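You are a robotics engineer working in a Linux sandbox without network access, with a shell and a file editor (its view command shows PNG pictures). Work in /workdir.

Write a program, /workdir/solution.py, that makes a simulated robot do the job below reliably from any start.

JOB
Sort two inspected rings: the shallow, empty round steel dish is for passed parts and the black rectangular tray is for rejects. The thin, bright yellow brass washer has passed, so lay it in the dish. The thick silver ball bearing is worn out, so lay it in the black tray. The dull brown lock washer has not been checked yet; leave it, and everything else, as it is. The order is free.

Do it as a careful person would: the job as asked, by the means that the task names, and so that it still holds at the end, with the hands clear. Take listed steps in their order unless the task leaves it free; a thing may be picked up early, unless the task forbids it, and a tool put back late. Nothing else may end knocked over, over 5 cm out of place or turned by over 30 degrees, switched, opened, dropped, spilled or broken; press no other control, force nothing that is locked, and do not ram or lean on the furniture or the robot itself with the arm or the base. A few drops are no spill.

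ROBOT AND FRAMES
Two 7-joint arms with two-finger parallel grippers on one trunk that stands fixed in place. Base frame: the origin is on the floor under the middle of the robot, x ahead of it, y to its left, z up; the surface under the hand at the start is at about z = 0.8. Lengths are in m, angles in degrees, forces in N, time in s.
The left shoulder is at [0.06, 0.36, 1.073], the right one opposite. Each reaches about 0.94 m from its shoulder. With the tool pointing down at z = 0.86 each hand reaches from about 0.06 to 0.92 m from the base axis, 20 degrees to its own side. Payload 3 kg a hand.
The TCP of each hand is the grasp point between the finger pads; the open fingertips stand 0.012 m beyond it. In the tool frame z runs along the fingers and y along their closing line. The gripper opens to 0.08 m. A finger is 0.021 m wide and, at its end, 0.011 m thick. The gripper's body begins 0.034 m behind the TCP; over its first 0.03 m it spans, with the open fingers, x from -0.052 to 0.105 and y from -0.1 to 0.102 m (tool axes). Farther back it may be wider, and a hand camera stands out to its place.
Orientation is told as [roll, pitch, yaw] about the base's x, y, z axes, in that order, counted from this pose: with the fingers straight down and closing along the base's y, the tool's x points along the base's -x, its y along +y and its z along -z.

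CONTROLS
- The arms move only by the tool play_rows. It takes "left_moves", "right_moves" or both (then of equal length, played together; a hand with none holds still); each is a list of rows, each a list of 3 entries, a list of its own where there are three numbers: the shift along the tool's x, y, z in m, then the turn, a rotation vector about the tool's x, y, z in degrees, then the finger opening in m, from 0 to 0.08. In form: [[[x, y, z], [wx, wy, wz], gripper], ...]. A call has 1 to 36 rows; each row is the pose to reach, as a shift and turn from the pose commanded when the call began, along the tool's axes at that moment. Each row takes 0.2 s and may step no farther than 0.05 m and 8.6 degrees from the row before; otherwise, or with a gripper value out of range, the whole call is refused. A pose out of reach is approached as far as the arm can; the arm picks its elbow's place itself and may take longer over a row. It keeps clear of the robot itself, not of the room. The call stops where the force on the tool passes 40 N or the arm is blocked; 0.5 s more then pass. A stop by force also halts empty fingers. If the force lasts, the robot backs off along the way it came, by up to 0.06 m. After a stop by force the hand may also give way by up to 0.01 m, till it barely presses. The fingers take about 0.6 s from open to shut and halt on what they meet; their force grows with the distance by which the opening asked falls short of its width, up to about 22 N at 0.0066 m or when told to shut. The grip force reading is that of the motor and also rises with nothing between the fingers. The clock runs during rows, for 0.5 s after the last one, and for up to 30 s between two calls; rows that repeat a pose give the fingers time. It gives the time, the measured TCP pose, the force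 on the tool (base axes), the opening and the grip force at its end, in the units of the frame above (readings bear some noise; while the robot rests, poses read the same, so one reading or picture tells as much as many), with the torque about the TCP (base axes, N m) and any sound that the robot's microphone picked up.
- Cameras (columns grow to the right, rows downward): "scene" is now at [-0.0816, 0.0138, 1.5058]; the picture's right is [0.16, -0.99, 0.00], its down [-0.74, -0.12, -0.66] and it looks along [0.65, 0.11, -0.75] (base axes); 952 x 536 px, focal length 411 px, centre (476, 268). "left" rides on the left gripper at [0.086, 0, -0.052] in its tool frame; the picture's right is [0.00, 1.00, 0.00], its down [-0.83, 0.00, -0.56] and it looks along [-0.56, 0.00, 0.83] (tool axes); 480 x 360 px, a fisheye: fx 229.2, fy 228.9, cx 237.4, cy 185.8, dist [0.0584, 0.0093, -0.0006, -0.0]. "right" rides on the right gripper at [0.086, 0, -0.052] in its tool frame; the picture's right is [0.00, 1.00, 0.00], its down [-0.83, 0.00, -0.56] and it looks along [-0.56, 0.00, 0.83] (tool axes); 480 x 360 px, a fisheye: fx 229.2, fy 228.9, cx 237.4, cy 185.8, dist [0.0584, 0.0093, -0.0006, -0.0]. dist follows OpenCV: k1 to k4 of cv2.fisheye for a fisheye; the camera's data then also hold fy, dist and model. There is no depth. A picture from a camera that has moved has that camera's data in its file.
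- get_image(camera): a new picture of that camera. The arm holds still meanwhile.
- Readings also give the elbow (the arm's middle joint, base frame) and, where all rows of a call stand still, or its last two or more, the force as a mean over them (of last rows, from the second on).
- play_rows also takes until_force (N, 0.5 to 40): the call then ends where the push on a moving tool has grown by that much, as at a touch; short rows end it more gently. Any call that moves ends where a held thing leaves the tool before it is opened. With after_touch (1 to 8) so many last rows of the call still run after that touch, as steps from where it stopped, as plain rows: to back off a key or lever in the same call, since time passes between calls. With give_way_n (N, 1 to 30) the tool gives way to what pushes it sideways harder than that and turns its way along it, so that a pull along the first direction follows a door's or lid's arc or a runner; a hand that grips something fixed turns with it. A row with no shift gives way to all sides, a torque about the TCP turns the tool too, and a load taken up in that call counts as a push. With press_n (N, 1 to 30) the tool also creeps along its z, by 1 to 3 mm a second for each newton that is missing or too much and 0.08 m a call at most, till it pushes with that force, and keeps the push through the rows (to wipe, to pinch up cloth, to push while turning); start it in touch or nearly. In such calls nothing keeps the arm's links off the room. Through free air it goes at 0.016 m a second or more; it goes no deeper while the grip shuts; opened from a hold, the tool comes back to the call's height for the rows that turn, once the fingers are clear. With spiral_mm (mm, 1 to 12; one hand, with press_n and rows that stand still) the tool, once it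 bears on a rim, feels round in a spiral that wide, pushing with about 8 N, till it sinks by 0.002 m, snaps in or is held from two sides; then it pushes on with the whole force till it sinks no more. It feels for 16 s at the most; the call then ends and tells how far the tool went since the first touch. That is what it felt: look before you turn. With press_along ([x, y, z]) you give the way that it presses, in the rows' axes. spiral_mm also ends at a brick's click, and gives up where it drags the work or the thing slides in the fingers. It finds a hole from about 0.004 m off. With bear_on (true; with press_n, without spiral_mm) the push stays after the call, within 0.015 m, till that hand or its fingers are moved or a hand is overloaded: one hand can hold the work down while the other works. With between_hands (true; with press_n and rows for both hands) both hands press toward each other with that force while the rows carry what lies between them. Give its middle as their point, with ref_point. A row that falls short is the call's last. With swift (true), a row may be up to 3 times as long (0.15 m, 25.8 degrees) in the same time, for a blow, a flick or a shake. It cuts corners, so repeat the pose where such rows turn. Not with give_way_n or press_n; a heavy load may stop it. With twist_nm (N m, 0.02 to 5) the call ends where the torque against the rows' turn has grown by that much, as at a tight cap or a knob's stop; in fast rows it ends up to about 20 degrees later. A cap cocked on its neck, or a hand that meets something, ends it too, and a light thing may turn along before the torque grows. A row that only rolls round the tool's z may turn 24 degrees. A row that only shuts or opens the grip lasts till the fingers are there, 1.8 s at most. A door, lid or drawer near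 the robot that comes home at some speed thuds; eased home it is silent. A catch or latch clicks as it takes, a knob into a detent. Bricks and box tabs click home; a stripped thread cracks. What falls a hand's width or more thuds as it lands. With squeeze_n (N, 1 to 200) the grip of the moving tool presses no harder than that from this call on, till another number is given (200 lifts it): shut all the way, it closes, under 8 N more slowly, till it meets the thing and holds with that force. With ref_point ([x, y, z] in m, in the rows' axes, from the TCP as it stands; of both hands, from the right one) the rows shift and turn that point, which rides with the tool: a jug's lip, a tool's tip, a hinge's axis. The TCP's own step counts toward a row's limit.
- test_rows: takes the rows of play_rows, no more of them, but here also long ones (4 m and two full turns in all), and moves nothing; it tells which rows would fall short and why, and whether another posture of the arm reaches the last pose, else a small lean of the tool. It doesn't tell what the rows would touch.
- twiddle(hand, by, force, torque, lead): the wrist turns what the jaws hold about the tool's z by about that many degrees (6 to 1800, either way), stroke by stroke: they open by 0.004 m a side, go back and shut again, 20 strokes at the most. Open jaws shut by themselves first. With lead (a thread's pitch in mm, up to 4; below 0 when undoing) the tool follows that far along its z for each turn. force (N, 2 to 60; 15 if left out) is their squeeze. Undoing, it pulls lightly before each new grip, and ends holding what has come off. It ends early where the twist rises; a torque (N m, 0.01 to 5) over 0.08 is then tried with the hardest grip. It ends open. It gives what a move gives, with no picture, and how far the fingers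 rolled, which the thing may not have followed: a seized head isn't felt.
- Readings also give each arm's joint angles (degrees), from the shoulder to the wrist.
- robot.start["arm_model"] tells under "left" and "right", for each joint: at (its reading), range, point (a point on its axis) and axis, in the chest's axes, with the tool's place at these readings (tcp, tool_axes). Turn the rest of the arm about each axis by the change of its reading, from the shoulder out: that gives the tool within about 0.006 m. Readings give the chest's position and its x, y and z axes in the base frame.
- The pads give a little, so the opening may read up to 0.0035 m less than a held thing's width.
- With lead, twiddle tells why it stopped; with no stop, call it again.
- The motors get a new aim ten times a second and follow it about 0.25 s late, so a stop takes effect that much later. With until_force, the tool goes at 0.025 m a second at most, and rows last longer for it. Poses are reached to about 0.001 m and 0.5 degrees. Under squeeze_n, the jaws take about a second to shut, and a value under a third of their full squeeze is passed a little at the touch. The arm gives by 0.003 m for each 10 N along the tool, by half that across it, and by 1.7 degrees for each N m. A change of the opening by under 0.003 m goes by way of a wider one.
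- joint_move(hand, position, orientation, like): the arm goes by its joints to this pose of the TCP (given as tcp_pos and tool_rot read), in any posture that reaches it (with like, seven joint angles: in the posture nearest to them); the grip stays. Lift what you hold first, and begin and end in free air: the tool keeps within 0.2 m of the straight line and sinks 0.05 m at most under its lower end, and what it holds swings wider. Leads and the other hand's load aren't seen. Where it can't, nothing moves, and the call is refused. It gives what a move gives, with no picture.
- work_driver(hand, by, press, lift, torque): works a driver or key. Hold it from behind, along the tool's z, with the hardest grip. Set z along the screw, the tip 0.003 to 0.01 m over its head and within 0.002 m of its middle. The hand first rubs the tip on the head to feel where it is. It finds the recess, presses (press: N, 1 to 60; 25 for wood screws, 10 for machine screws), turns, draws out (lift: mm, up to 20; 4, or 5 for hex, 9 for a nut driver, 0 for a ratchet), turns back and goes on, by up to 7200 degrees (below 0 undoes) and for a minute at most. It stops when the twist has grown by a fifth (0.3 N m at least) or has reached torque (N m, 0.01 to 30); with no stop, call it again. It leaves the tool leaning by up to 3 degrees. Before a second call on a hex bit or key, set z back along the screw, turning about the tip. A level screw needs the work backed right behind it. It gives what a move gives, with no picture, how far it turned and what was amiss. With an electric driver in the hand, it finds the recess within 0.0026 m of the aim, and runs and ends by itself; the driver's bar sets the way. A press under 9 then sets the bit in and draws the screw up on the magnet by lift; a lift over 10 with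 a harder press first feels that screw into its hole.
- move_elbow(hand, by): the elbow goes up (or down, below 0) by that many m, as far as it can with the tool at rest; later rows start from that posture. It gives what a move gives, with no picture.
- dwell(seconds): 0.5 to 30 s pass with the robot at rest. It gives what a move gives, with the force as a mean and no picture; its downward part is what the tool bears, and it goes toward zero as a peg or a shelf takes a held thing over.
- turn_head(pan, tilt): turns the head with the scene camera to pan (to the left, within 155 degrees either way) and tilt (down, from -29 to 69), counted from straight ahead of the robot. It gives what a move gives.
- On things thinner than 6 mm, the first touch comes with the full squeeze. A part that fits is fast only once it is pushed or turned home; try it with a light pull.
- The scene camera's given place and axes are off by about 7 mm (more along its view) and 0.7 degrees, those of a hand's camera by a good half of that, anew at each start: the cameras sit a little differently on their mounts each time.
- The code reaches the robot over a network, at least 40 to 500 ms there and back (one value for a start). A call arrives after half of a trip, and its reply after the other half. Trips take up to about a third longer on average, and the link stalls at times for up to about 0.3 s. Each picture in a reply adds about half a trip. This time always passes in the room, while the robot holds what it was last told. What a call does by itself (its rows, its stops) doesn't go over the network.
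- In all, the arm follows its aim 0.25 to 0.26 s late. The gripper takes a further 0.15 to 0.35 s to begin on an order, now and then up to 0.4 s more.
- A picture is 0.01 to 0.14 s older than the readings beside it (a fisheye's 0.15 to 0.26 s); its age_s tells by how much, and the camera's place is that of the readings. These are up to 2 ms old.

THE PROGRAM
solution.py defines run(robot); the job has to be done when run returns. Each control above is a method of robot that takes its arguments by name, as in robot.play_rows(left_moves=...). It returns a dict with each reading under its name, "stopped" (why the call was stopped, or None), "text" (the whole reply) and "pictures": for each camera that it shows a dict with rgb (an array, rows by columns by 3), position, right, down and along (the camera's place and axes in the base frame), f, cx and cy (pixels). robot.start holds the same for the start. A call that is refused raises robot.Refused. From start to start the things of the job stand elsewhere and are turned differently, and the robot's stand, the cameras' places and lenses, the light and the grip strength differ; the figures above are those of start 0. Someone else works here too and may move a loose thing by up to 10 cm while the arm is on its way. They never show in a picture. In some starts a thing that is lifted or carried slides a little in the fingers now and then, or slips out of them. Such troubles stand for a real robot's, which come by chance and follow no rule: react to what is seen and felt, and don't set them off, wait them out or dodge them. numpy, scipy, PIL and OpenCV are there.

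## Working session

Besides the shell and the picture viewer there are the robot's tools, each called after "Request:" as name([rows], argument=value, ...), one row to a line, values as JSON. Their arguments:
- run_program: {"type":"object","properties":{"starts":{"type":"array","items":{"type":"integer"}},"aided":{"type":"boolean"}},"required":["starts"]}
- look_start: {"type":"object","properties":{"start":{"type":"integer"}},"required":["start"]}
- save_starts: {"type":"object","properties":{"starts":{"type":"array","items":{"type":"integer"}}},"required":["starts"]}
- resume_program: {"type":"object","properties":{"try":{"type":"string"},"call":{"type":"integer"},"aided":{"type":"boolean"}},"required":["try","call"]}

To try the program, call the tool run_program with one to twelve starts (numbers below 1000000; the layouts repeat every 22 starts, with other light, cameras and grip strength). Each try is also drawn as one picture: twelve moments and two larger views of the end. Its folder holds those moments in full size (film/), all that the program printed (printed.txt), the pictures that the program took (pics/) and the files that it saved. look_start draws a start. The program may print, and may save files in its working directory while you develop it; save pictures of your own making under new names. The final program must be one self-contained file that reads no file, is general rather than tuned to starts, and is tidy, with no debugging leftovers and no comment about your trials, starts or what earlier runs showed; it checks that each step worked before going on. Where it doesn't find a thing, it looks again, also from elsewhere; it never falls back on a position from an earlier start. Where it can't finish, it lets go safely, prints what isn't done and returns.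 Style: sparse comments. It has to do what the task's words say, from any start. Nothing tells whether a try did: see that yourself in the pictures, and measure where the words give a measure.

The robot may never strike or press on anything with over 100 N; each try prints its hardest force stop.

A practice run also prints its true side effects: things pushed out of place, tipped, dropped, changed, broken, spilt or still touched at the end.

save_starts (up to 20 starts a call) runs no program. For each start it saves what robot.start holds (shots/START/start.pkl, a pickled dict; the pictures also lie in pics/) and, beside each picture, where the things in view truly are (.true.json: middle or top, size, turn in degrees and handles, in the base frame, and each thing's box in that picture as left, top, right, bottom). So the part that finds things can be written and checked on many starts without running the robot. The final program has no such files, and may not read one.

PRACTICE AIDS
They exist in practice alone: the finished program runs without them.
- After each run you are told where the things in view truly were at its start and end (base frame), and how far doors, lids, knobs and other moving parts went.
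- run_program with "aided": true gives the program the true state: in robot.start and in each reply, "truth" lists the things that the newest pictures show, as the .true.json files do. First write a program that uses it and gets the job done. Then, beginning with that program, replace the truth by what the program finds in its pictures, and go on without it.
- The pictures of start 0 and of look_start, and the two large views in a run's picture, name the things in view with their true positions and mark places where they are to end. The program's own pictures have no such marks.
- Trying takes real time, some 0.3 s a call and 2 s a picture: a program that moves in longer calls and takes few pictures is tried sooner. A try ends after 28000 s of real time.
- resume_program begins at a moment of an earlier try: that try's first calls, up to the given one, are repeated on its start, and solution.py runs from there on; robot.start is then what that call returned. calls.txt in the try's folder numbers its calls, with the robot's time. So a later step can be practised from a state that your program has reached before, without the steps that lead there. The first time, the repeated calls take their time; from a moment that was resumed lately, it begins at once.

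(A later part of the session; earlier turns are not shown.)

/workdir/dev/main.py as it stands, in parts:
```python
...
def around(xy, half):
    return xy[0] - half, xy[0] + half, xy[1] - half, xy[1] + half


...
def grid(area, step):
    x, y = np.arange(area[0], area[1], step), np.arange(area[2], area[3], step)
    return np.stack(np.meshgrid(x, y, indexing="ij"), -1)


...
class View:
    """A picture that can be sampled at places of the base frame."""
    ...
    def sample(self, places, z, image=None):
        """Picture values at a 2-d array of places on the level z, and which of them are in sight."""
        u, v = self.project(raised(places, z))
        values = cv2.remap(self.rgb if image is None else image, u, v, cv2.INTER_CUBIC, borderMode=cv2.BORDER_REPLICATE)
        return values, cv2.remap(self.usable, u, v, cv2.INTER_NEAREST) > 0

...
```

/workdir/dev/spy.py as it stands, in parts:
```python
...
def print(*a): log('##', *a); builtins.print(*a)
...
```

Request:
run_program(starts=[210,211,212,213,214,215,216,217,218,219,220,221])

```text
start 210: the program ran to its end; ended at 178 s after 71 calls; force stops 0; side effects: none; picture: runs/013_start210/film.png
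truly, at the start (base frame, m): brass washer middle [0.648, 0.002, 0.801], turned -16.0 degrees; soak dish top [0.682, -0.179, 0.804], turned 114.0 degrees; worn ball bearing middle [0.463, 0.03, 0.804], turned -155.0 degrees; drain tray top [0.74, 0.267, 0.804], turned -90.0 degrees; clean steel dish middle [0.682, -0.179, 0.818], turned 114.0 degrees; long flange bolt middle [0.628, 0.216, 0.808], turned 6.0 degrees; cardboard scrap middle [0.718, -0.335, 0.802]; long flange bolt middle [0.709, 0.206, 0.808], turned -9.0 degrees; long flange bolt middle [0.691, 0.336, 0.808], turned -66.0 degrees; drain tray middle [0.74, 0.267, 0.825], turned -90.0 degrees; worn ball bearing inner race middle [0.463, 0.03, 0.804], turned to 0.0 degrees (shut 0.0, open 360.0); left carton flap middle [0.958, -0.337, 1.017], turned to -0.0 degrees (shut 0.0, open 190.0); front sprocket middle [0.785, 0.224, 0.807], turned -88.0 degrees; long flange bolt middle [0.793, 0.278, 0.808], turned 41.0 degrees; right carton flap middle [0.919, -0.487, 1.017], turned to -0.0 degrees (shut 0.0, open 190.0); lock washer middle [0.75, 0.05, 0.801], turned -90.0 degrees
truly, at the end (base frame, m): brass washer middle [0.682, -0.178, 0.805], turned -32.0 degrees; soak dish top [0.682, -0.179, 0.804], turned 114.0 degrees; worn ball bearing middle [0.69, 0.263, 0.808], turned 176.0 degrees; drain tray top [0.74, 0.267, 0.804], turned -90.0 degrees; shop rag middle [0.508, 0.608, 0.801]; bronze bush middle [0.54, 0.85, 0.837], slid to 0.0 (shut 0.0, open 0.012); sprocket hub middle [0.54, 0.85, 0.82], turned -90.0 degrees
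truly, parts that move: worn ball bearing inner race turns from 0 (shut) to 360 (open) degrees: 0 at the start, 0 to 0 on the way, 0 at the end; left carton flap turns from 0 (shut) to 190 (open) degrees: -0 at the start, -0 to -0 on the way, -0 at the end; right carton flap turns from 0 (shut) to 190 (open) degrees: -0 at the start, -0 to -0 on the way, -0 at the end; bronze bush slides from 0 (shut) to 12 (open) mm: 0 at the start, 0 to 0 on the way, 0 at the end
Done: the brass washer lies in the steel dish and the ball bearing in the black tray.

start 211: the program ran to its end; ended at 181 s after 71 calls; force stops 0; side effects: none; picture: runs/013_start211/film.png
truly, at the start (base frame, m): brass washer middle [0.606, -0.114, 0.801], turned 101.0 degrees; soak dish top [0.787, -0.169, 0.804], turned 140.0 degrees; worn ball bearing middle [0.546, -0.071, 0.804], turned 150.0 degrees; drain tray top [0.696, 0.199, 0.804], turned -88.0 degrees; cardboard scrap middle [0.718, -0.385, 0.802]; long flange bolt middle [0.586, 0.144, 0.808], turned 7.0 degrees; long flange bolt middle [0.667, 0.136, 0.808], turned -8.0 degrees; drain tray middle [0.696, 0.199, 0.825], turned -88.0 degrees; long flange bolt middle [0.646, 0.266, 0.808], turned -64.0 degrees; front sprocket middle [0.743, 0.157, 0.807], turned -86.0 degrees; long flange bolt middle [0.749, 0.211, 0.808], turned 42.0 degrees; lock washer middle [0.75, 0.0, 0.801], turned -90.0 degrees; worn ball bearing inner race middle [0.546, -0.071, 0.804], turned to 0.0 degrees (shut 0.0, open 360.0); rusty nut middle [0.827, 0.153, 0.81], turned -86.0 degrees; right carton flap middle [0.92, -0.536, 1.017], turned to -0.0 degrees (shut 0.0, open 190.0); clean steel dish middle [0.787, -0.169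, 0.818], turned 140.0 degrees
truly, at the end (base frame, m): brass washer middle [0.782, -0.168, 0.805], turned 61.0 degrees; soak dish top [0.787, -0.169, 0.804], turned 140.0 degrees; worn ball bearing middle [0.62, 0.196, 0.808], turned 164.0 degrees; drain tray top [0.696, 0.199, 0.804], turned -88.0 degrees; shop rag middle [0.508, 0.558, 0.801]; bronze bush middle [0.54, 0.8, 0.837], slid to 0.0 (shut 0.0, open 0.012); sprocket hub middle [0.54, 0.8, 0.82], turned -90.0 degrees
truly, parts that move: worn ball bearing inner race turns from 0 (shut) to 360 (open) degrees: 0 at the start, 0 to 0 on the way, 0 at the end; right carton flap turns from 0 (shut) to 190 (open) degrees: -0 at the start, -0 to -0 on the way, -0 at the end; left carton flap turns from 0 (shut) to 190 (open) degrees: -0 at the start, -0 to -0 on the way, -0 at the end; bronze bush slides from 0 (shut) to 12 (open) mm: 0 at the start, 0 to 0 on the way, 0 at the end
Done: the brass washer lies in the steel dish and the ball bearing in the black tray.

start 212: the program ran to its end; ended at 305 s after 114 calls; force stops 0; side effects: none; picture: runs/013_start212/film.png
truly, at the start (base frame, m): brass washer middle [0.55, -0.248, 0.801], turned 42.0 degrees; soak dish top [0.7, -0.161, 0.804], turned -176.0 degrees; worn ball bearing middle [0.404, 0.007, 0.804], turned 92.0 degrees; drain tray top [0.74, 0.167, 0.804], turned -90.0 degrees; cardboard scrap middle [0.718, -0.435, 0.802]; long flange bolt middle [0.628, 0.116, 0.808], turned 6.0 degrees; worn ball bearing inner race middle [0.404, 0.007, 0.804], turned to 0.0 degrees (shut 0.0, open 360.0); long flange bolt middle [0.691, 0.236, 0.808], turned -66.0 degrees; clean steel dish middle [0.7, -0.161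, 0.818], turned -176.0 degrees; long flange bolt middle [0.709, 0.106, 0.808], turned -9.0 degrees; drain tray middle [0.74, 0.167, 0.825], turned -90.0 degrees; front sprocket middle [0.785, 0.124, 0.807], turned -88.0 degrees; left carton flap middle [0.958, -0.437, 1.017], turned to -0.0 degrees (shut 0.0, open 190.0); long flange bolt middle [0.793, 0.178, 0.808], turned 41.0 degrees; right carton flap middle [0.919, -0.587, 1.017], turned to -0.0 degrees (shut 0.0, open 190.0); lock washer middle [0.75, -0.05, 0.801], turned -90.0 degrees
truly, at the end (base frame, m): brass washer middle [0.7, -0.158, 0.805], turned 34.0 degrees; soak dish top [0.7, -0.161, 0.804], turned -176.0 degrees; worn ball bearing middle [0.632, 0.18, 0.808], turned 101.0 degrees; drain tray top [0.74, 0.167, 0.804], turned -90.0 degrees; shop rag middle [0.508, 0.508, 0.801]; bronze bush middle [0.54, 0.75, 0.837], slid to 0.0 (shut 0.0, open 0.012); sprocket hub middle [0.54, 0.75, 0.82], turned -90.0 degrees
truly, parts that move: worn ball bearing inner race turns from 0 (shut) to 360 (open) degrees: 0 at the start, 0 to 0.5 on the way, 0.5 at the end; left carton flap turns from 0 (shut) to 190 (open) degrees: -0 at the start, -0 to -0 on the way, -0 at the end; right carton flap turns from 0 (shut) to 190 (open) degrees: -0 at the start, -0 to -0 on the way, -0 at the end; bronze bush slides from 0 (shut) to 12 (open) mm: 0 at the start, 0 to 0 on the way, 0 at the end
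Trying again: the brass washer slipped out of the fingers.
Trying again: the brass washer slipped out of the fingers.
Trying again: the brass washer slipped out of the fingers.
Done: the brass washer lies in the steel dish and the ball bearing in the black tray.

start 213: the program ran to its end; ended at 188 s after 80 calls; force stops 0; side effects: none; picture: runs/013_start213/film.png
truly, at the start (base frame, m): brass washer middle [0.673, -0.062, 0.801], turned 56.0 degrees; soak dish top [0.852, -0.143, 0.804], turned 153.0 degrees; worn ball bearing middle [0.557, -0.071, 0.804], turned 108.0 degrees; drain tray top [0.74, 0.217, 0.804], turned -90.0 degrees; long flange bolt middle [0.628, 0.166, 0.808], turned 6.0 degrees; cardboard scrap middle [0.718, -0.385, 0.802]; long flange bolt middle [0.709, 0.156, 0.808], turned -9.0 degrees; long flange bolt middle [0.691, 0.286, 0.808], turned -66.0 degrees; worn ball bearing inner race middle [0.557, -0.071, 0.804], turned to 0.0 degrees (shut 0.0, open 360.0); drain tray middle [0.74, 0.217, 0.825], turned -90.0 degrees; left carton flap middle [0.958, -0.387, 1.017], turned to -0.0 degrees (shut 0.0, open 190.0); front sprocket middle [0.785, 0.174, 0.807], turned -88.0 degrees; right carton flap middle [0.919, -0.537, 1.017], turned to -0.0 degrees (shut 0.0, open 190.0); lock washer middle [0.75, 0.0, 0.801], turned -90.0 degrees; long flange bolt middle [0.793, 0.228, 0.808], turned 41.0 degrees; clean steel dish middle [0.852, -0.143, 0.818], turned 153.0 degrees
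truly, at the end (base frame, m): brass washer middle [0.854, -0.141, 0.805], turned 54.0 degrees; soak dish top [0.852, -0.143, 0.804], turned 153.0 degrees; worn ball bearing middle [0.753, 0.268, 0.808], turned 66.0 degrees; drain tray top [0.74, 0.217, 0.804], turned -90.0 degrees; shop rag middle [0.508, 0.558, 0.801]; bronze bush middle [0.54, 0.8, 0.837], slid to 0.0 (shut 0.0, open 0.012); sprocket hub middle [0.54, 0.8, 0.82], turned -90.0 degrees
truly, parts that move: worn ball bearing inner race turns from 0 (shut) to 360 (open) degrees: 0 at the start, 0 to 0 on the way, 0 at the end; left carton flap turns from 0 (shut) to 190 (open) degrees: -0 at the start, -0 to -0 on the way, -0 at the end; right carton flap turns from 0 (shut) to 190 (open) degrees: -0 at the start, -0 to -0 on the way, -0 at the end; bronze bush slides from 0 (shut) to 12 (open) mm: 0 at the start, 0 to 0 on the way, 0 at the end
Trying again: the brass washer is no longer seen under the hand.
Done: the brass washer lies in the steel dish and the ball bearing in the black tray.

start 214: the program ran to its end; ended at 187 s after 72 calls; force stops 0; side effects: none; picture: runs/013_start214/film.png
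truly, at the start (base frame, m): brass washer middle [0.455, -0.056, 0.801], turned 92.0 degrees; soak dish top [0.856, -0.126, 0.804], turned -4.0 degrees; worn ball bearing middle [0.501, -0.06, 0.804], turned 144.0 degrees; drain tray top [0.74, 0.217, 0.804], turned -90.0 degrees; long flange bolt middle [0.628, 0.166, 0.808], turned 6.0 degrees; drain tray middle [0.74, 0.217, 0.825], turned -90.0 degrees; long flange bolt middle [0.691, 0.286, 0.808], turned -66.0 degrees; long flange bolt middle [0.709, 0.156, 0.808], turned -9.0 degrees; front sprocket middle [0.785, 0.174, 0.807], turned -88.0 degrees; long flange bolt middle [0.793, 0.228, 0.808], turned 41.0 degrees; worn ball bearing inner race middle [0.501, -0.06, 0.804], turned to 0.0 degrees (shut 0.0, open 360.0); rusty nut middle [0.869, 0.168, 0.81], turned -88.0 degrees; lock washer middle [0.75, 0.0, 0.801], turned -90.0 degrees; foil seal middle [0.822, 0.409, 0.801]; hose clip piece middle [0.878, 0.422, 0.801], turned -100.0 degrees; cardboard scrap middle [0.718, -0.385, 0.802]
truly, at the end (base frame, m): brass washer middle [0.858, -0.124, 0.805], turned 104.0 degrees; soak dish top [0.856, -0.126, 0.804], turned -4.0 degrees; worn ball bearing middle [0.704, 0.211, 0.808], turned 130.0 degrees; drain tray top [0.74, 0.217, 0.804], turned -90.0 degrees; shop rag middle [0.508, 0.558, 0.801]; bronze bush middle [0.54, 0.8, 0.837], slid to 0.0 (shut 0.0, open 0.012); sprocket hub middle [0.54, 0.8, 0.82], turned -90.0 degrees
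truly, parts that move: worn ball bearing inner race turns from 0 (shut) to 360 (open) degrees: 0 at the start, 0 to 0 on the way, 0 at the end; left carton flap turns from 0 (shut) to 190 (open) degrees: -0 at the start, -0 to -0 on the way, -0 at the end; bronze bush slides from 0 (shut) to 12 (open) mm: 0 at the start, 0 to 0 on the way, 0 at the end; right carton flap turns from 0 (shut) to 190 (open) degrees: -0 at the start, -0 to -0 on the way, -0 at the end
Done: the brass washer lies in the steel dish and the ball bearing in the black tray.

start 215: the program ran to its end; ended at 214 s after 87 calls; force stops 0; side effects: none; picture: runs/013_start215/film.png
truly, at the start (base frame, m): brass washer middle [0.491, -0.253, 0.801], turned 158.0 degrees; soak dish top [0.757, -0.118, 0.804], turned -37.0 degrees; worn ball bearing middle [0.58, -0.17, 0.804], turned 21.0 degrees; drain tray top [0.619, 0.252, 0.804], turned -77.0 degrees; long flange bolt middle [0.522, 0.176, 0.808], turned 19.0 degrees; long flange bolt middle [0.603, 0.185, 0.808], turned 4.0 degrees; drain tray middle [0.619, 0.252, 0.825], turned -77.0 degrees; front sprocket middle [0.673, 0.22, 0.807], turned -74.0 degrees; long flange bolt middle [0.556, 0.308, 0.808], turned -53.0 degrees; cardboard scrap middle [0.668, -0.335, 0.802]; long flange bolt middle [0.668, 0.274, 0.808], turned 54.0 degrees; lock washer middle [0.7, 0.05, 0.801], turned -90.0 degrees; right carton flap middle [0.87, -0.486, 1.017], turned to -0.0 degrees (shut 0.0, open 190.0); rusty nut middle [0.756, 0.234, 0.81], turned -74.0 degrees; left carton flap middle [0.908, -0.337, 1.017], turned to -0.0 degrees (shut 0.0, open 190.0); worn ball bearing inner race middle [0.58, -0.17, 0.804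], turned to 0.0 degrees (shut 0.0, open 360.0)
truly, at the end (base frame, m): brass washer middle [0.746, -0.116, 0.805], turned 169.0 degrees; soak dish top [0.757, -0.118, 0.804], turned -37.0 degrees; worn ball bearing middle [0.58, 0.226, 0.808], turned 32.0 degrees; drain tray top [0.619, 0.252, 0.804], turned -77.0 degrees; shop rag middle [0.458, 0.608, 0.801]; bronze bush middle [0.49, 0.85, 0.837], slid to 0.0 (shut 0.0, open 0.012); sprocket hub middle [0.49, 0.85, 0.82], turned -90.0 degrees
truly, parts that move: right carton flap turns from 0 (shut) to 190 (open) degrees: -0 at the start, -0 to -0 on the way, -0 at the end; left carton flap turns from 0 (shut) to 190 (open) degrees: -0 at the start, -0 to -0 on the way, -0 at the end; worn ball bearing inner race turns from 0 (shut) to 360 (open) degrees: 0 at the start, 0 to 0 on the way, 0 at the end; bronze bush slides from 0 (shut) to 12 (open) mm: 0 at the start, 0 to 0 on the way, 0 at the end
Trying again: the brass washer is no longer seen under the hand.
Trying again: the ball bearing is no longer seen under the hand.
Done: the brass washer lies in the steel dish and the ball bearing in the black tray.

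start 216: the program ran to its end; ended at 194 s after 81 calls; force stops 0; side effects: none; picture: runs/013_start216/film.png
truly, at the start (base frame, m): brass washer middle [0.519, -0.141, 0.801], turned 58.0 degrees; soak dish top [0.813, -0.079, 0.804], turned 176.0 degrees; worn ball bearing middle [0.456, -0.034, 0.804], turned 1.0 degrees; drain tray top [0.592, 0.305, 0.804], turned -100.0 degrees; drain tray middle [0.592, 0.305, 0.825], turned -100.0 degrees; front sprocket middle [0.63, 0.255, 0.807], turned -97.0 degrees; long flange bolt middle [0.646, 0.306, 0.808], turned 31.0 degrees; long flange bolt middle [0.552, 0.249, 0.808], turned -19.0 degrees; rusty nut middle [0.712, 0.235, 0.81], turned -97.0 degrees; long flange bolt middle [0.556, 0.381, 0.808], turned -76.0 degrees; long flange bolt middle [0.474, 0.273, 0.808], turned -4.0 degrees; right carton flap middle [0.819, -0.437, 1.017], turned to -0.0 degrees (shut 0.0, open 190.0); left carton flap middle [0.858, -0.287, 1.017], turned to -0.0 degrees (shut 0.0, open 190.0); lock washer middle [0.65, 0.1, 0.801], turned -90.0 degrees; cardboard scrap middle [0.618, -0.285, 0.802]; dowel pin middle [0.821, 0.362, 0.804], turned -35.0 degrees
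truly, at the end (base frame, m): soak dish top [0.813, -0.079, 0.804], turned 176.0 degrees; worn ball bearing middle [0.574, 0.301, 0.808], turned 39.0 degrees; drain tray top [0.592, 0.305, 0.804], turned -100.0 degrees; shop rag middle [0.408, 0.658, 0.801]; bronze bush middle [0.44, 0.9, 0.837], slid to 0.0 (shut 0.0, open 0.012); sprocket hub middle [0.44, 0.9, 0.82], turned -90.0 degrees; long flange bolt middle [0.556, 0.381, 0.808], turned -76.0 degrees
truly, parts that move: right carton flap turns from 0 (shut) to 190 (open) degrees: -0 at the start, -0 to -0 on the way, -0 at the end; left carton flap turns from 0 (shut) to 190 (open) degrees: -0 at the start, -0 to -0 on the way, -0 at the end; worn ball bearing inner race turns from 0 (shut) to 360 (open) degrees: 0 at the start, 0 to 0 on the way, 0 at the end; bronze bush slides from 0 (shut) to 12 (open) mm: 0 at the start, 0 to 0 on the way, 0 at the end
Trying again: the brass washer is no longer seen under the hand.
Done: the brass washer lies in the steel dish and the ball bearing in the black tray.

start 217: the program ran to its end; ended at 170 s after 71 calls; force stops 0; side effects: none; picture: runs/013_start217/film.png
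truly, at the start (base frame, m): brass washer middle [0.442, -0.16, 0.801], turned -52.0 degrees; soak dish top [0.613, -0.276, 0.804], turned 136.0 degrees; worn ball bearing middle [0.41, 0.134, 0.804], turned 98.0 degrees; drain tray top [0.69, 0.167, 0.804], turned -90.0 degrees; clean steel dish middle [0.613, -0.276, 0.818], turned 136.0 degrees; long flange bolt middle [0.578, 0.116, 0.808], turned 6.0 degrees; long flange bolt middle [0.641, 0.236, 0.808], turned -66.0 degrees; worn ball bearing inner race middle [0.41, 0.134, 0.804], turned to 0.0 degrees (shut 0.0, open 360.0); drain tray middle [0.69, 0.167, 0.825], turned -90.0 degrees; long flange bolt middle [0.659, 0.106, 0.808], turned -9.0 degrees; cardboard scrap middle [0.668, -0.435, 0.802]; long flange bolt middle [0.743, 0.178, 0.808], turned 41.0 degrees; front sprocket middle [0.735, 0.124, 0.807], turned -88.0 degrees; left carton flap middle [0.908, -0.437, 1.017], turned to -0.0 degrees (shut 0.0, open 190.0); foil seal middle [0.772, 0.36, 0.801]; rusty nut middle [0.819, 0.118, 0.81], turned -88.0 degrees
truly, at the end (base frame, m): brass washer middle [0.612, -0.278, 0.805], turned -108.0 degrees; soak dish top [0.613, -0.276, 0.804], turned 136.0 degrees; worn ball bearing middle [0.642, 0.15, 0.808], turned -171.0 degrees; drain tray top [0.69, 0.167, 0.804], turned -90.0 degrees; shop rag middle [0.458, 0.508, 0.801]; bronze bush middle [0.49, 0.75, 0.837], slid to 0.0 (shut 0.0, open 0.012); sprocket hub middle [0.49, 0.75, 0.82], turned -90.0 degrees
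truly, parts that move: worn ball bearing inner race turns from 0 (shut) to 360 (open) degrees: 0 at the start, 0 to 0 on the way, 0 at the end; left carton flap turns from 0 (shut) to 190 (open) degrees: -0 at the start, -0 to -0 on the way, -0 at the end; bronze bush slides from 0 (shut) to 12 (open) mm: 0 at the start, 0 to 0 on the way, 0 at the end; right carton flap turns from 0 (shut) to 190 (open) degrees: -0 at the start, -0 to -0 on the way, -0 at the end
Done: the brass washer lies in the steel dish and the ball bearing in the black tray.

start 218: the program ran to its end; ended at 166 s after 72 calls; force stops 0; side effects: none; picture: runs/013_start218/film.png
truly, at the start (base frame, m): brass washer middle [0.5, -0.28, 0.801], turned -148.0 degrees; soak dish top [0.81, -0.106, 0.804], turned -163.0 degrees; worn ball bearing middle [0.415, -0.041, 0.804], turned 169.0 degrees; drain tray top [0.582, 0.201, 0.804], turned -88.0 degrees; front sprocket middle [0.629, 0.159, 0.807], turned -86.0 degrees; long flange bolt middle [0.553, 0.138, 0.808], turned -8.0 degrees; drain tray middle [0.582, 0.201, 0.825], turned -88.0 degrees; rusty nut middle [0.713, 0.156, 0.81], turned -86.0 degrees; long flange bolt middle [0.634, 0.213, 0.808], turned 42.0 degrees; lock washer middle [0.65, 0.0, 0.801], turned -90.0 degrees; long flange bolt middle [0.472, 0.146, 0.808], turned 7.0 degrees; long flange bolt middle [0.532, 0.268, 0.808], turned -64.0 degrees; cardboard scrap middle [0.618, -0.385, 0.802]; worn ball bearing inner race middle [0.415, -0.041, 0.804], turned to 0.0 degrees (shut 0.0, open 360.0); left carton flap middle [0.858, -0.387, 1.017], turned to -0.0 degrees (shut 0.0, open 190.0); right carton flap middle [0.82, -0.536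, 1.017], turned to -0.0 degrees (shut 0.0, open 190.0)
truly, at the end (base frame, m): brass washer middle [0.811, -0.105, 0.805], turned 169.0 degrees; soak dish top [0.81, -0.106, 0.804], turned -163.0 degrees; worn ball bearing middle [0.546, 0.187, 0.808], turned 116.0 degrees; drain tray top [0.582, 0.201, 0.804], turned -88.0 degrees; shop rag middle [0.408, 0.558, 0.801]; bronze bush middle [0.44, 0.8, 0.837], slid to 0.0 (shut 0.0, open 0.012); sprocket hub middle [0.44, 0.8, 0.82], turned -90.0 degrees
truly, parts that move: worn ball bearing inner race turns from 0 (shut) to 360 (open) degrees: 0 at the start, 0 to 0 on the way, 0 at the end; left carton flap turns from 0 (shut) to 190 (open) degrees: -0 at the start, -0 to -0 on the way, -0 at the end; right carton flap turns from 0 (shut) to 190 (open) degrees: -0 at the start, -0 to -0 on the way, -0 at the end; bronze bush slides from 0 (shut) to 12 (open) mm: 0 at the start, 0 to 0 on the way, 0 at the end
Done: the brass washer lies in the steel dish and the ball bearing in the black tray.

start 219: the program ran to its end; ended at 181 s after 79 calls; force stops 0; side effects: none; picture: runs/013_start219/film.png
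truly, at the start (base frame, m): brass washer middle [0.542, -0.117, 0.801], turned -107.0 degrees; soak dish top [0.63, 0.013, 0.804], turned -67.0 degrees; worn ball bearing middle [0.47, 0.083, 0.804], turned 61.0 degrees; drain tray top [0.546, 0.327, 0.804], turned -89.0 degrees; left carton flap middle [0.808, -0.237, 1.017], turned to -0.0 degrees (shut 0.0, open 190.0); long flange bolt middle [0.435, 0.273, 0.808], turned 7.0 degrees; drain tray middle [0.546, 0.327, 0.825], turned -89.0 degrees; long flange bolt middle [0.517, 0.264, 0.808], turned -8.0 degrees; long flange bolt middle [0.496, 0.395, 0.808], turned -65.0 degrees; cardboard scrap middle [0.568, -0.235, 0.802]; right carton flap middle [0.769, -0.387, 1.017], turned to -0.0 degrees (shut 0.0, open 190.0); front sprocket middle [0.592, 0.285, 0.807], turned -87.0 degrees; long flange bolt middle [0.599, 0.338, 0.808], turned 42.0 degrees; clean steel dish middle [0.63, 0.013, 0.818], turned -67.0 degrees; parts carton middle [0.789, -0.312, 0.907], turned 166.0 degrees; rusty nut middle [0.677, 0.28, 0.81], turned -87.0 degrees
truly, at the end (base frame, m): brass washer middle [0.627, 0.014, 0.805], turned -57.0 degrees; soak dish top [0.631, 0.013, 0.804], turned -67.0 degrees; worn ball bearing middle [0.543, 0.346, 0.808], turned 64.0 degrees; drain tray top [0.546, 0.327, 0.804], turned -89.0 degrees; shop rag middle [0.358, 0.708, 0.801]; long flange bolt middle [0.496, 0.395, 0.808], turned -65.0 degrees; bronze bush middle [0.39, 0.95, 0.837], slid to 0.0 (shut 0.0, open 0.012); worn ball bearing inner race middle [0.543, 0.346, 0.808], turned to 0.0 degrees (shut 0.0, open 360.0)
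truly, parts that move: left carton flap turns from 0 (shut) to 190 (open) degrees: -0 at the start, -0 to -0 on the way, -0 at the end; right carton flap turns from 0 (shut) to 190 (open) degrees: -0 at the start, -0 to -0 on the way, -0 at the end; worn ball bearing inner race turns from 0 (shut) to 360 (open) degrees: 0 at the start, 0 to 0 on the way, 0 at the end; bronze bush slides from 0 (shut) to 12 (open) mm: 0 at the start, 0 to 0 on the way, 0 at the end
Trying again: the brass washer is no longer seen under the hand.
Done: the brass washer lies in the steel dish and the ball bearing in the black tray.

start 220: the program ran to its end; ended at 238 s after 93 calls; force stops 0; side effects: none; picture: runs/013_start220/film.png
truly, at the start (base frame, m): brass washer middle [0.251, -0.158, 0.801], turned 70.0 degrees; soak dish top [0.537, -0.14, 0.804], turned 168.0 degrees; worn ball bearing middle [0.728, 0.052, 0.804], turned -20.0 degrees; drain tray top [0.59, 0.267, 0.804], turned -90.0 degrees; front sprocket middle [0.635, 0.224, 0.807], turned -88.0 degrees; drain tray middle [0.59, 0.267, 0.825], turned -90.0 degrees; long flange bolt middle [0.559, 0.206, 0.808], turned -9.0 degrees; long flange bolt middle [0.643, 0.278, 0.808], turned 41.0 degrees; clean steel dish middle [0.537, -0.14, 0.818], turned 168.0 degrees; rusty nut middle [0.719, 0.218, 0.81], turned -88.0 degrees; long flange bolt middle [0.478, 0.216, 0.808], turned 6.0 degrees; long flange bolt middle [0.541, 0.336, 0.808], turned -66.0 degrees; lock washer middle [0.6, 0.05, 0.801], turned -90.0 degrees; cardboard scrap middle [0.568, -0.335, 0.802]; worn ball bearing inner race middle [0.728, 0.052, 0.804], turned to 0.0 degrees (shut 0.0, open 360.0); left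 carton flap middle [0.808, -0.337, 1.017], turned to -0.0 degrees (shut 0.0, open 190.0)
truly, at the end (base frame, m): brass washer middle [0.535, -0.14, 0.805], turned 74.0 degrees; soak dish top [0.537, -0.14, 0.804], turned 168.0 degrees; worn ball bearing middle [0.504, 0.293, 0.808], turned -70.0 degrees; drain tray top [0.59, 0.267, 0.804], turned -90.0 degrees; shop rag middle [0.358, 0.608, 0.801]; bronze bush middle [0.39, 0.85, 0.837], slid to 0.0 (shut 0.0, open 0.012); sprocket hub middle [0.39, 0.85, 0.82], turned -90.0 degrees
truly, parts that move: worn ball bearing inner race turns from 0 (shut) to 360 (open) degrees: 0 at the start, 0 to 0 on the way, 0 at the end; left carton flap turns from 0 (shut) to 190 (open) degrees: -0 at the start, -0 to -0 on the way, -0 at the end; bronze bush slides from 0 (shut) to 12 (open) mm: 0 at the start, 0 to 0 on the way, 0 at the end; right carton flap turns from 0 (shut) to 190 (open) degrees: -0 at the start, -0 to -0 on the way, -0 at the end
Trying again: the brass washer is no longer seen under the hand.
Trying again: the ball bearing is no longer seen under the hand.
Done: the brass washer lies in the steel dish and the ball bearing in the black tray.

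start 221: the program ran to its end; ended at 183 s after 72 calls; force stops 0; side effects: none; picture: runs/013_start221/film.png
truly, at the start (base frame, m): brass washer middle [0.552, -0.056, 0.801], turned 25.0 degrees; soak dish top [0.831, -0.107, 0.804], turned 162.0 degrees; worn ball bearing middle [0.465, -0.085, 0.804], turned 163.0 degrees; drain tray top [0.74, 0.267, 0.804], turned -90.0 degrees; long flange bolt middle [0.628, 0.216, 0.808], turned 6.0 degrees; cardboard scrap middle [0.718, -0.335, 0.802]; worn ball bearing inner race middle [0.465, -0.085, 0.804], turned to 0.0 degrees (shut 0.0, open 360.0); long flange bolt middle [0.709, 0.206, 0.808], turned -9.0 degrees; long flange bolt middle [0.691, 0.336, 0.808], turned -66.0 degrees; drain tray middle [0.74, 0.267, 0.825], turned -90.0 degrees; front sprocket middle [0.785, 0.224, 0.807], turned -88.0 degrees; long flange bolt middle [0.793, 0.278, 0.808], turned 41.0 degrees; lock washer middle [0.75, 0.05, 0.801], turned -90.0 degrees; clean steel dish middle [0.831, -0.107, 0.818], turned 162.0 degrees; left carton flap middle [0.958, -0.337, 1.017], turned to -0.0 degrees (shut 0.0, open 190.0); right carton flap middle [0.919, -0.487, 1.017], turned to -0.0 degrees (shut 0.0, open 190.0)
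truly, at the end (base frame, m): brass washer middle [0.832, -0.107, 0.805], turned 18.0 degrees; soak dish top [0.831, -0.107, 0.804], turned 162.0 degrees; worn ball bearing middle [0.706, 0.261, 0.808], turned 127.0 degrees; drain tray top [0.74, 0.267, 0.804], turned -90.0 degrees; shop rag middle [0.508, 0.608, 0.801]; bronze bush middle [0.54, 0.85, 0.837], slid to 0.0 (shut 0.0, open 0.012); sprocket hub middle [0.54, 0.85, 0.82], turned -90.0 degrees
truly, parts that move: worn ball bearing inner race turns from 0 (shut) to 360 (open) degrees: 0 at the start, 0 to 0 on the way, 0 at the end; left carton flap turns from 0 (shut) to 190 (open) degrees: -0 at the start, -0 to -0 on the way, -0 at the end; right carton flap turns from 0 (shut) to 190 (open) degrees: -0 at the start, -0 to -0 on the way, -0 at the end; bronze bush slides from 0 (shut) to 12 (open) mm: 0 at the start, 0 to 0 on the way, 0 at the end
Done: the brass washer lies in the steel dish and the ball bearing in the black tray.
```

View /workdir/runs/013_start216/film.png

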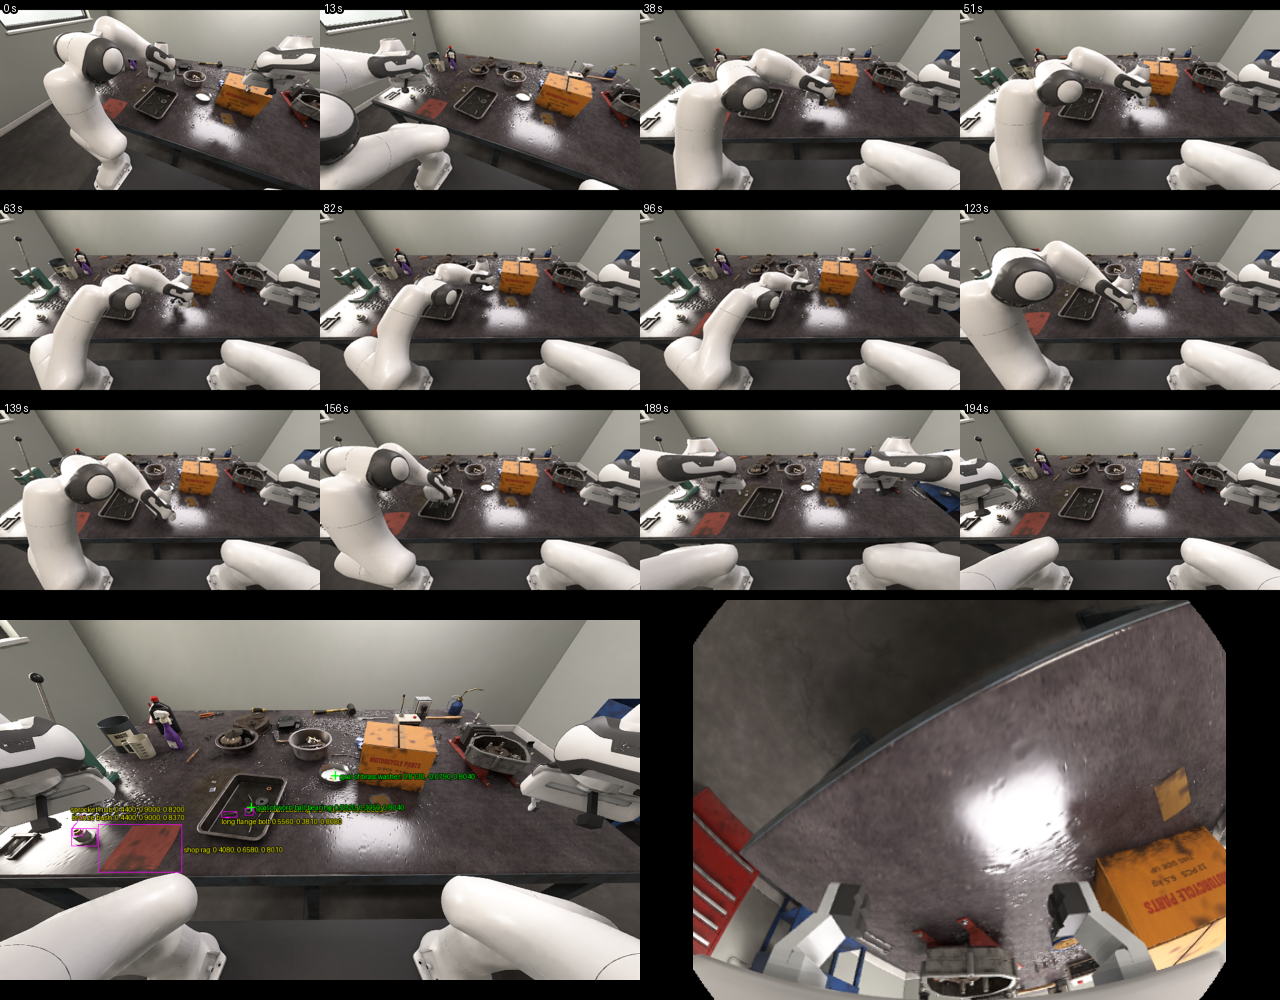

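View /workdir/runs/013_start212/film.png

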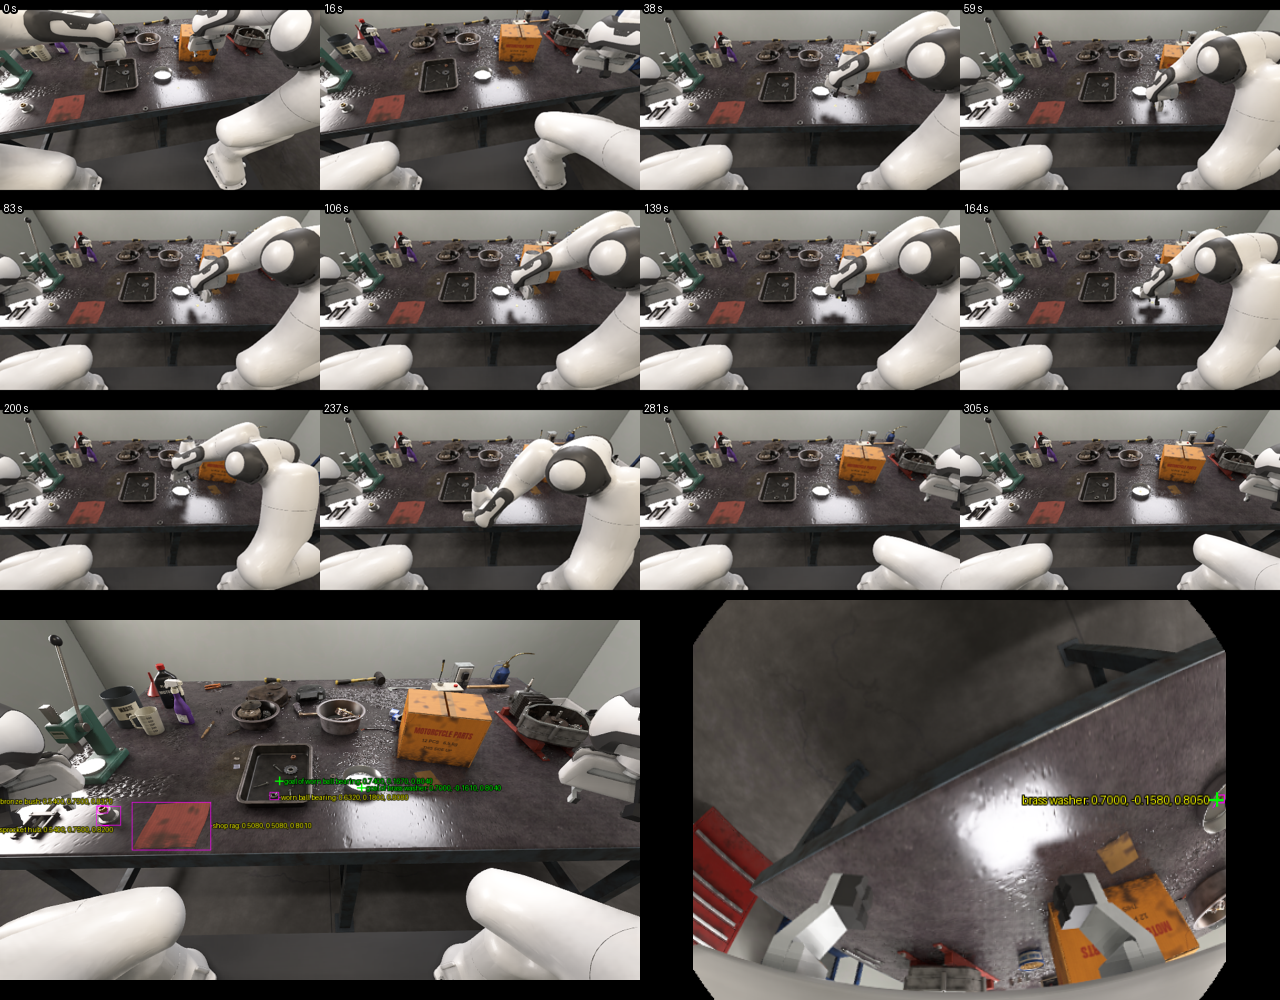

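```bash
cd /workdir && ls runs/013_start216/pics | grep png; cat runs/013_start212/calls.txt | cut -c1-150 | head -120
```

```text
000_left.png
000_right.png
000_scene.png
003_left.png
004_right.png
007_left.png
008_right.png
012_scene.png
016_left.png
019_left.png
023_left.png
027_left.png
029_left.png
034_left.png
045_left.png
056_left.png
058_left.png
061_left.png
063_left.png
067_left.png
078_left.png
088_left.png
093_left.png
094_right.png
096_left.png
097_right.png
100_left.png
101_right.png
104_scene.png
1 2.0 s play_rows
2 5.3 s play_rows
3 5.8 s get_image
4 6.4 s get_image
5 10.1 s play_rows
6 10.6 s get_image
7 11.2 s get_image
8 16.0 s play_rows
9 17.6 s turn_head
10 18.0 s get_image
11 32.0 s play_rows
12 32.4 s get_image
13 36.9 s play_rows
14 37.3 s get_image
15 43.8 s play_rows
16 47.1 s play_rows
17 47.6 s get_image
18 50.1 s play_rows
19 52.2 s play_rows
20 54.4 s play_rows
21 59.1 s play_rows
22 61.3 s play_rows
23 64.3 s play_rows
24 66.9 s play_rows
25 70.6 s play_rows
26 71.0 s get_image
27 75.3 s play_rows
28 75.7 s get_image
29 82.5 s play_rows
30 86.1 s play_rows
31 86.5 s get_image
32 88.9 s play_rows
33 91.1 s play_rows
34 93.2 s play_rows
35 97.6 s play_rows
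36 99.8 s play_rows
37 102.8 s play_rows
38 105.4 s play_rows
39 109.6 s play_rows
40 110.0 s get_image
41 114.4 s play_rows
42 114.8 s get_image
43 119.0 s play_rows
44 122.5 s play_rows
45 122.9 s get_image
46 125.2 s play_rows
47 127.4 s play_rows
48 129.5 s play_rows
49 134.1 s play_rows
50 136.1 s play_rows
51 138.8 s play_rows
52 141.4 s play_rows
53 143.8 s play_rows
54 146.2 s play_rows
55 146.6 s get_image
56 151.0 s play_rows
57 151.4 s get_image
58 155.6 s play_rows
59 159.1 s play_rows
60 159.5 s get_image
61 161.9 s play_rows
62 164.0 s play_rows
63 166.2 s play_rows
64 170.8 s play_rows
65 173.2 s play_rows
66 176.0 s play_rows
67 179.3 s play_rows
68 179.7 s get_image
69 182.2 s play_rows
70 187.3 s play_rows
71 192.1 s play_rows
72 194.2 s play_rows
73 196.2 s play_rows
74 199.3 s play_rows
75 202.1 s play_rows
76 202.6 s get_image
77 210.8 s play_rows
78 211.2 s get_image
79 215.9 s play_rows
80 216.3 s get_image
81 219.2 s play_rows
82 222.6 s play_rows
83 223.2 s get_image
84 225.6 s play_rows
85 227.8 s play_rows
86 229.9 s play_rows
87 234.5 s play_rows
88 236.6 s play_rows
89 239.4 s play_rows
90 244.2 s play_rows
91 244.7 s get_image
92 250.8 s play_rows
93 255.9 s play_rows
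94 259.1 s play_rows
95 261.2 s play_rows
96 263.1 s play_rows
97 266.1 s play_rows
98 270.1 s play_rows
99 270.6 s get_image
100 278.4 s play_rows
101 280.9 s play_rows
102 283.1 s play_rows
103 288.5 s play_rows
104 288.9 s get_image
105 289.6 s get_image
106 292.9 s play_rows
107 293.4 s get_image
108 294.0 s get_image
109 297.6 s play_rows
110 298.1 s get_image
111 298.8 s get_image
112 302.2 s play_rows
113 303.7 s turn_head
114 304.2 s get_image
```

```bash
cd /workdir && cat > dev/endview.py <<'E'
import sys, glob, json, cv2, numpy as np
sys.path.insert(0,'/workdir/dev')
import main as M
def load(p):
    c=json.load(open(p[:-4]+'.json')); c['rgb']=cv2.imread(p)[...,::-1]; return c
def crop(d, xy, half=0.1):
    ps=sorted(p for p in glob.glob(d+'/pics/*.png') if 'scene' not in p)
    out=[]
    for p in ps[-6:]:
        try: v=M.View(load(p))
        except Exception as e: print(p,e); continue
        g=M.grid(M.around(xy,half),0.0005)
        im,_=v.sample(g,0.805)
        im=np.clip(im,0,255).astype(np.uint8)[::-1,::-1,::-1].copy()
        cv2.putText(im,d[-3:]+' '+p.split('/')[-1],(5,20),0,0.6,(0,0,255),2)
        out.append(im)
    return out
if __name__=='__main__':
    rows=[]
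    for a in sys.argv[1:]:
        d,x,y=a.split(',')
        rows.append(np.hstack(crop(d,(float(x),float(y)))[-4:]))
    cv2.imwrite('/tmp/end.png',np.vstack(rows))
E
cat runs/013_start216/pics/094_right.json; python dev/endview.py runs/013_start216,0.813,-0.079
```

```text
{"position": [0.6136, -0.1988, 1.1413], "right": [0.0035, 1.0, -0.005], "down": [0.8289, -0.0001, 0.5594], "along": [0.5594, -0.0061, -0.8289], "f": 229.2, "cx": 237.4, "cy": 185.8, "fy": 228.9, "dist": [0.0584, 0.0093, -0.0006, -0.0], "model": "fisheye", "age_s": 0.197}
```

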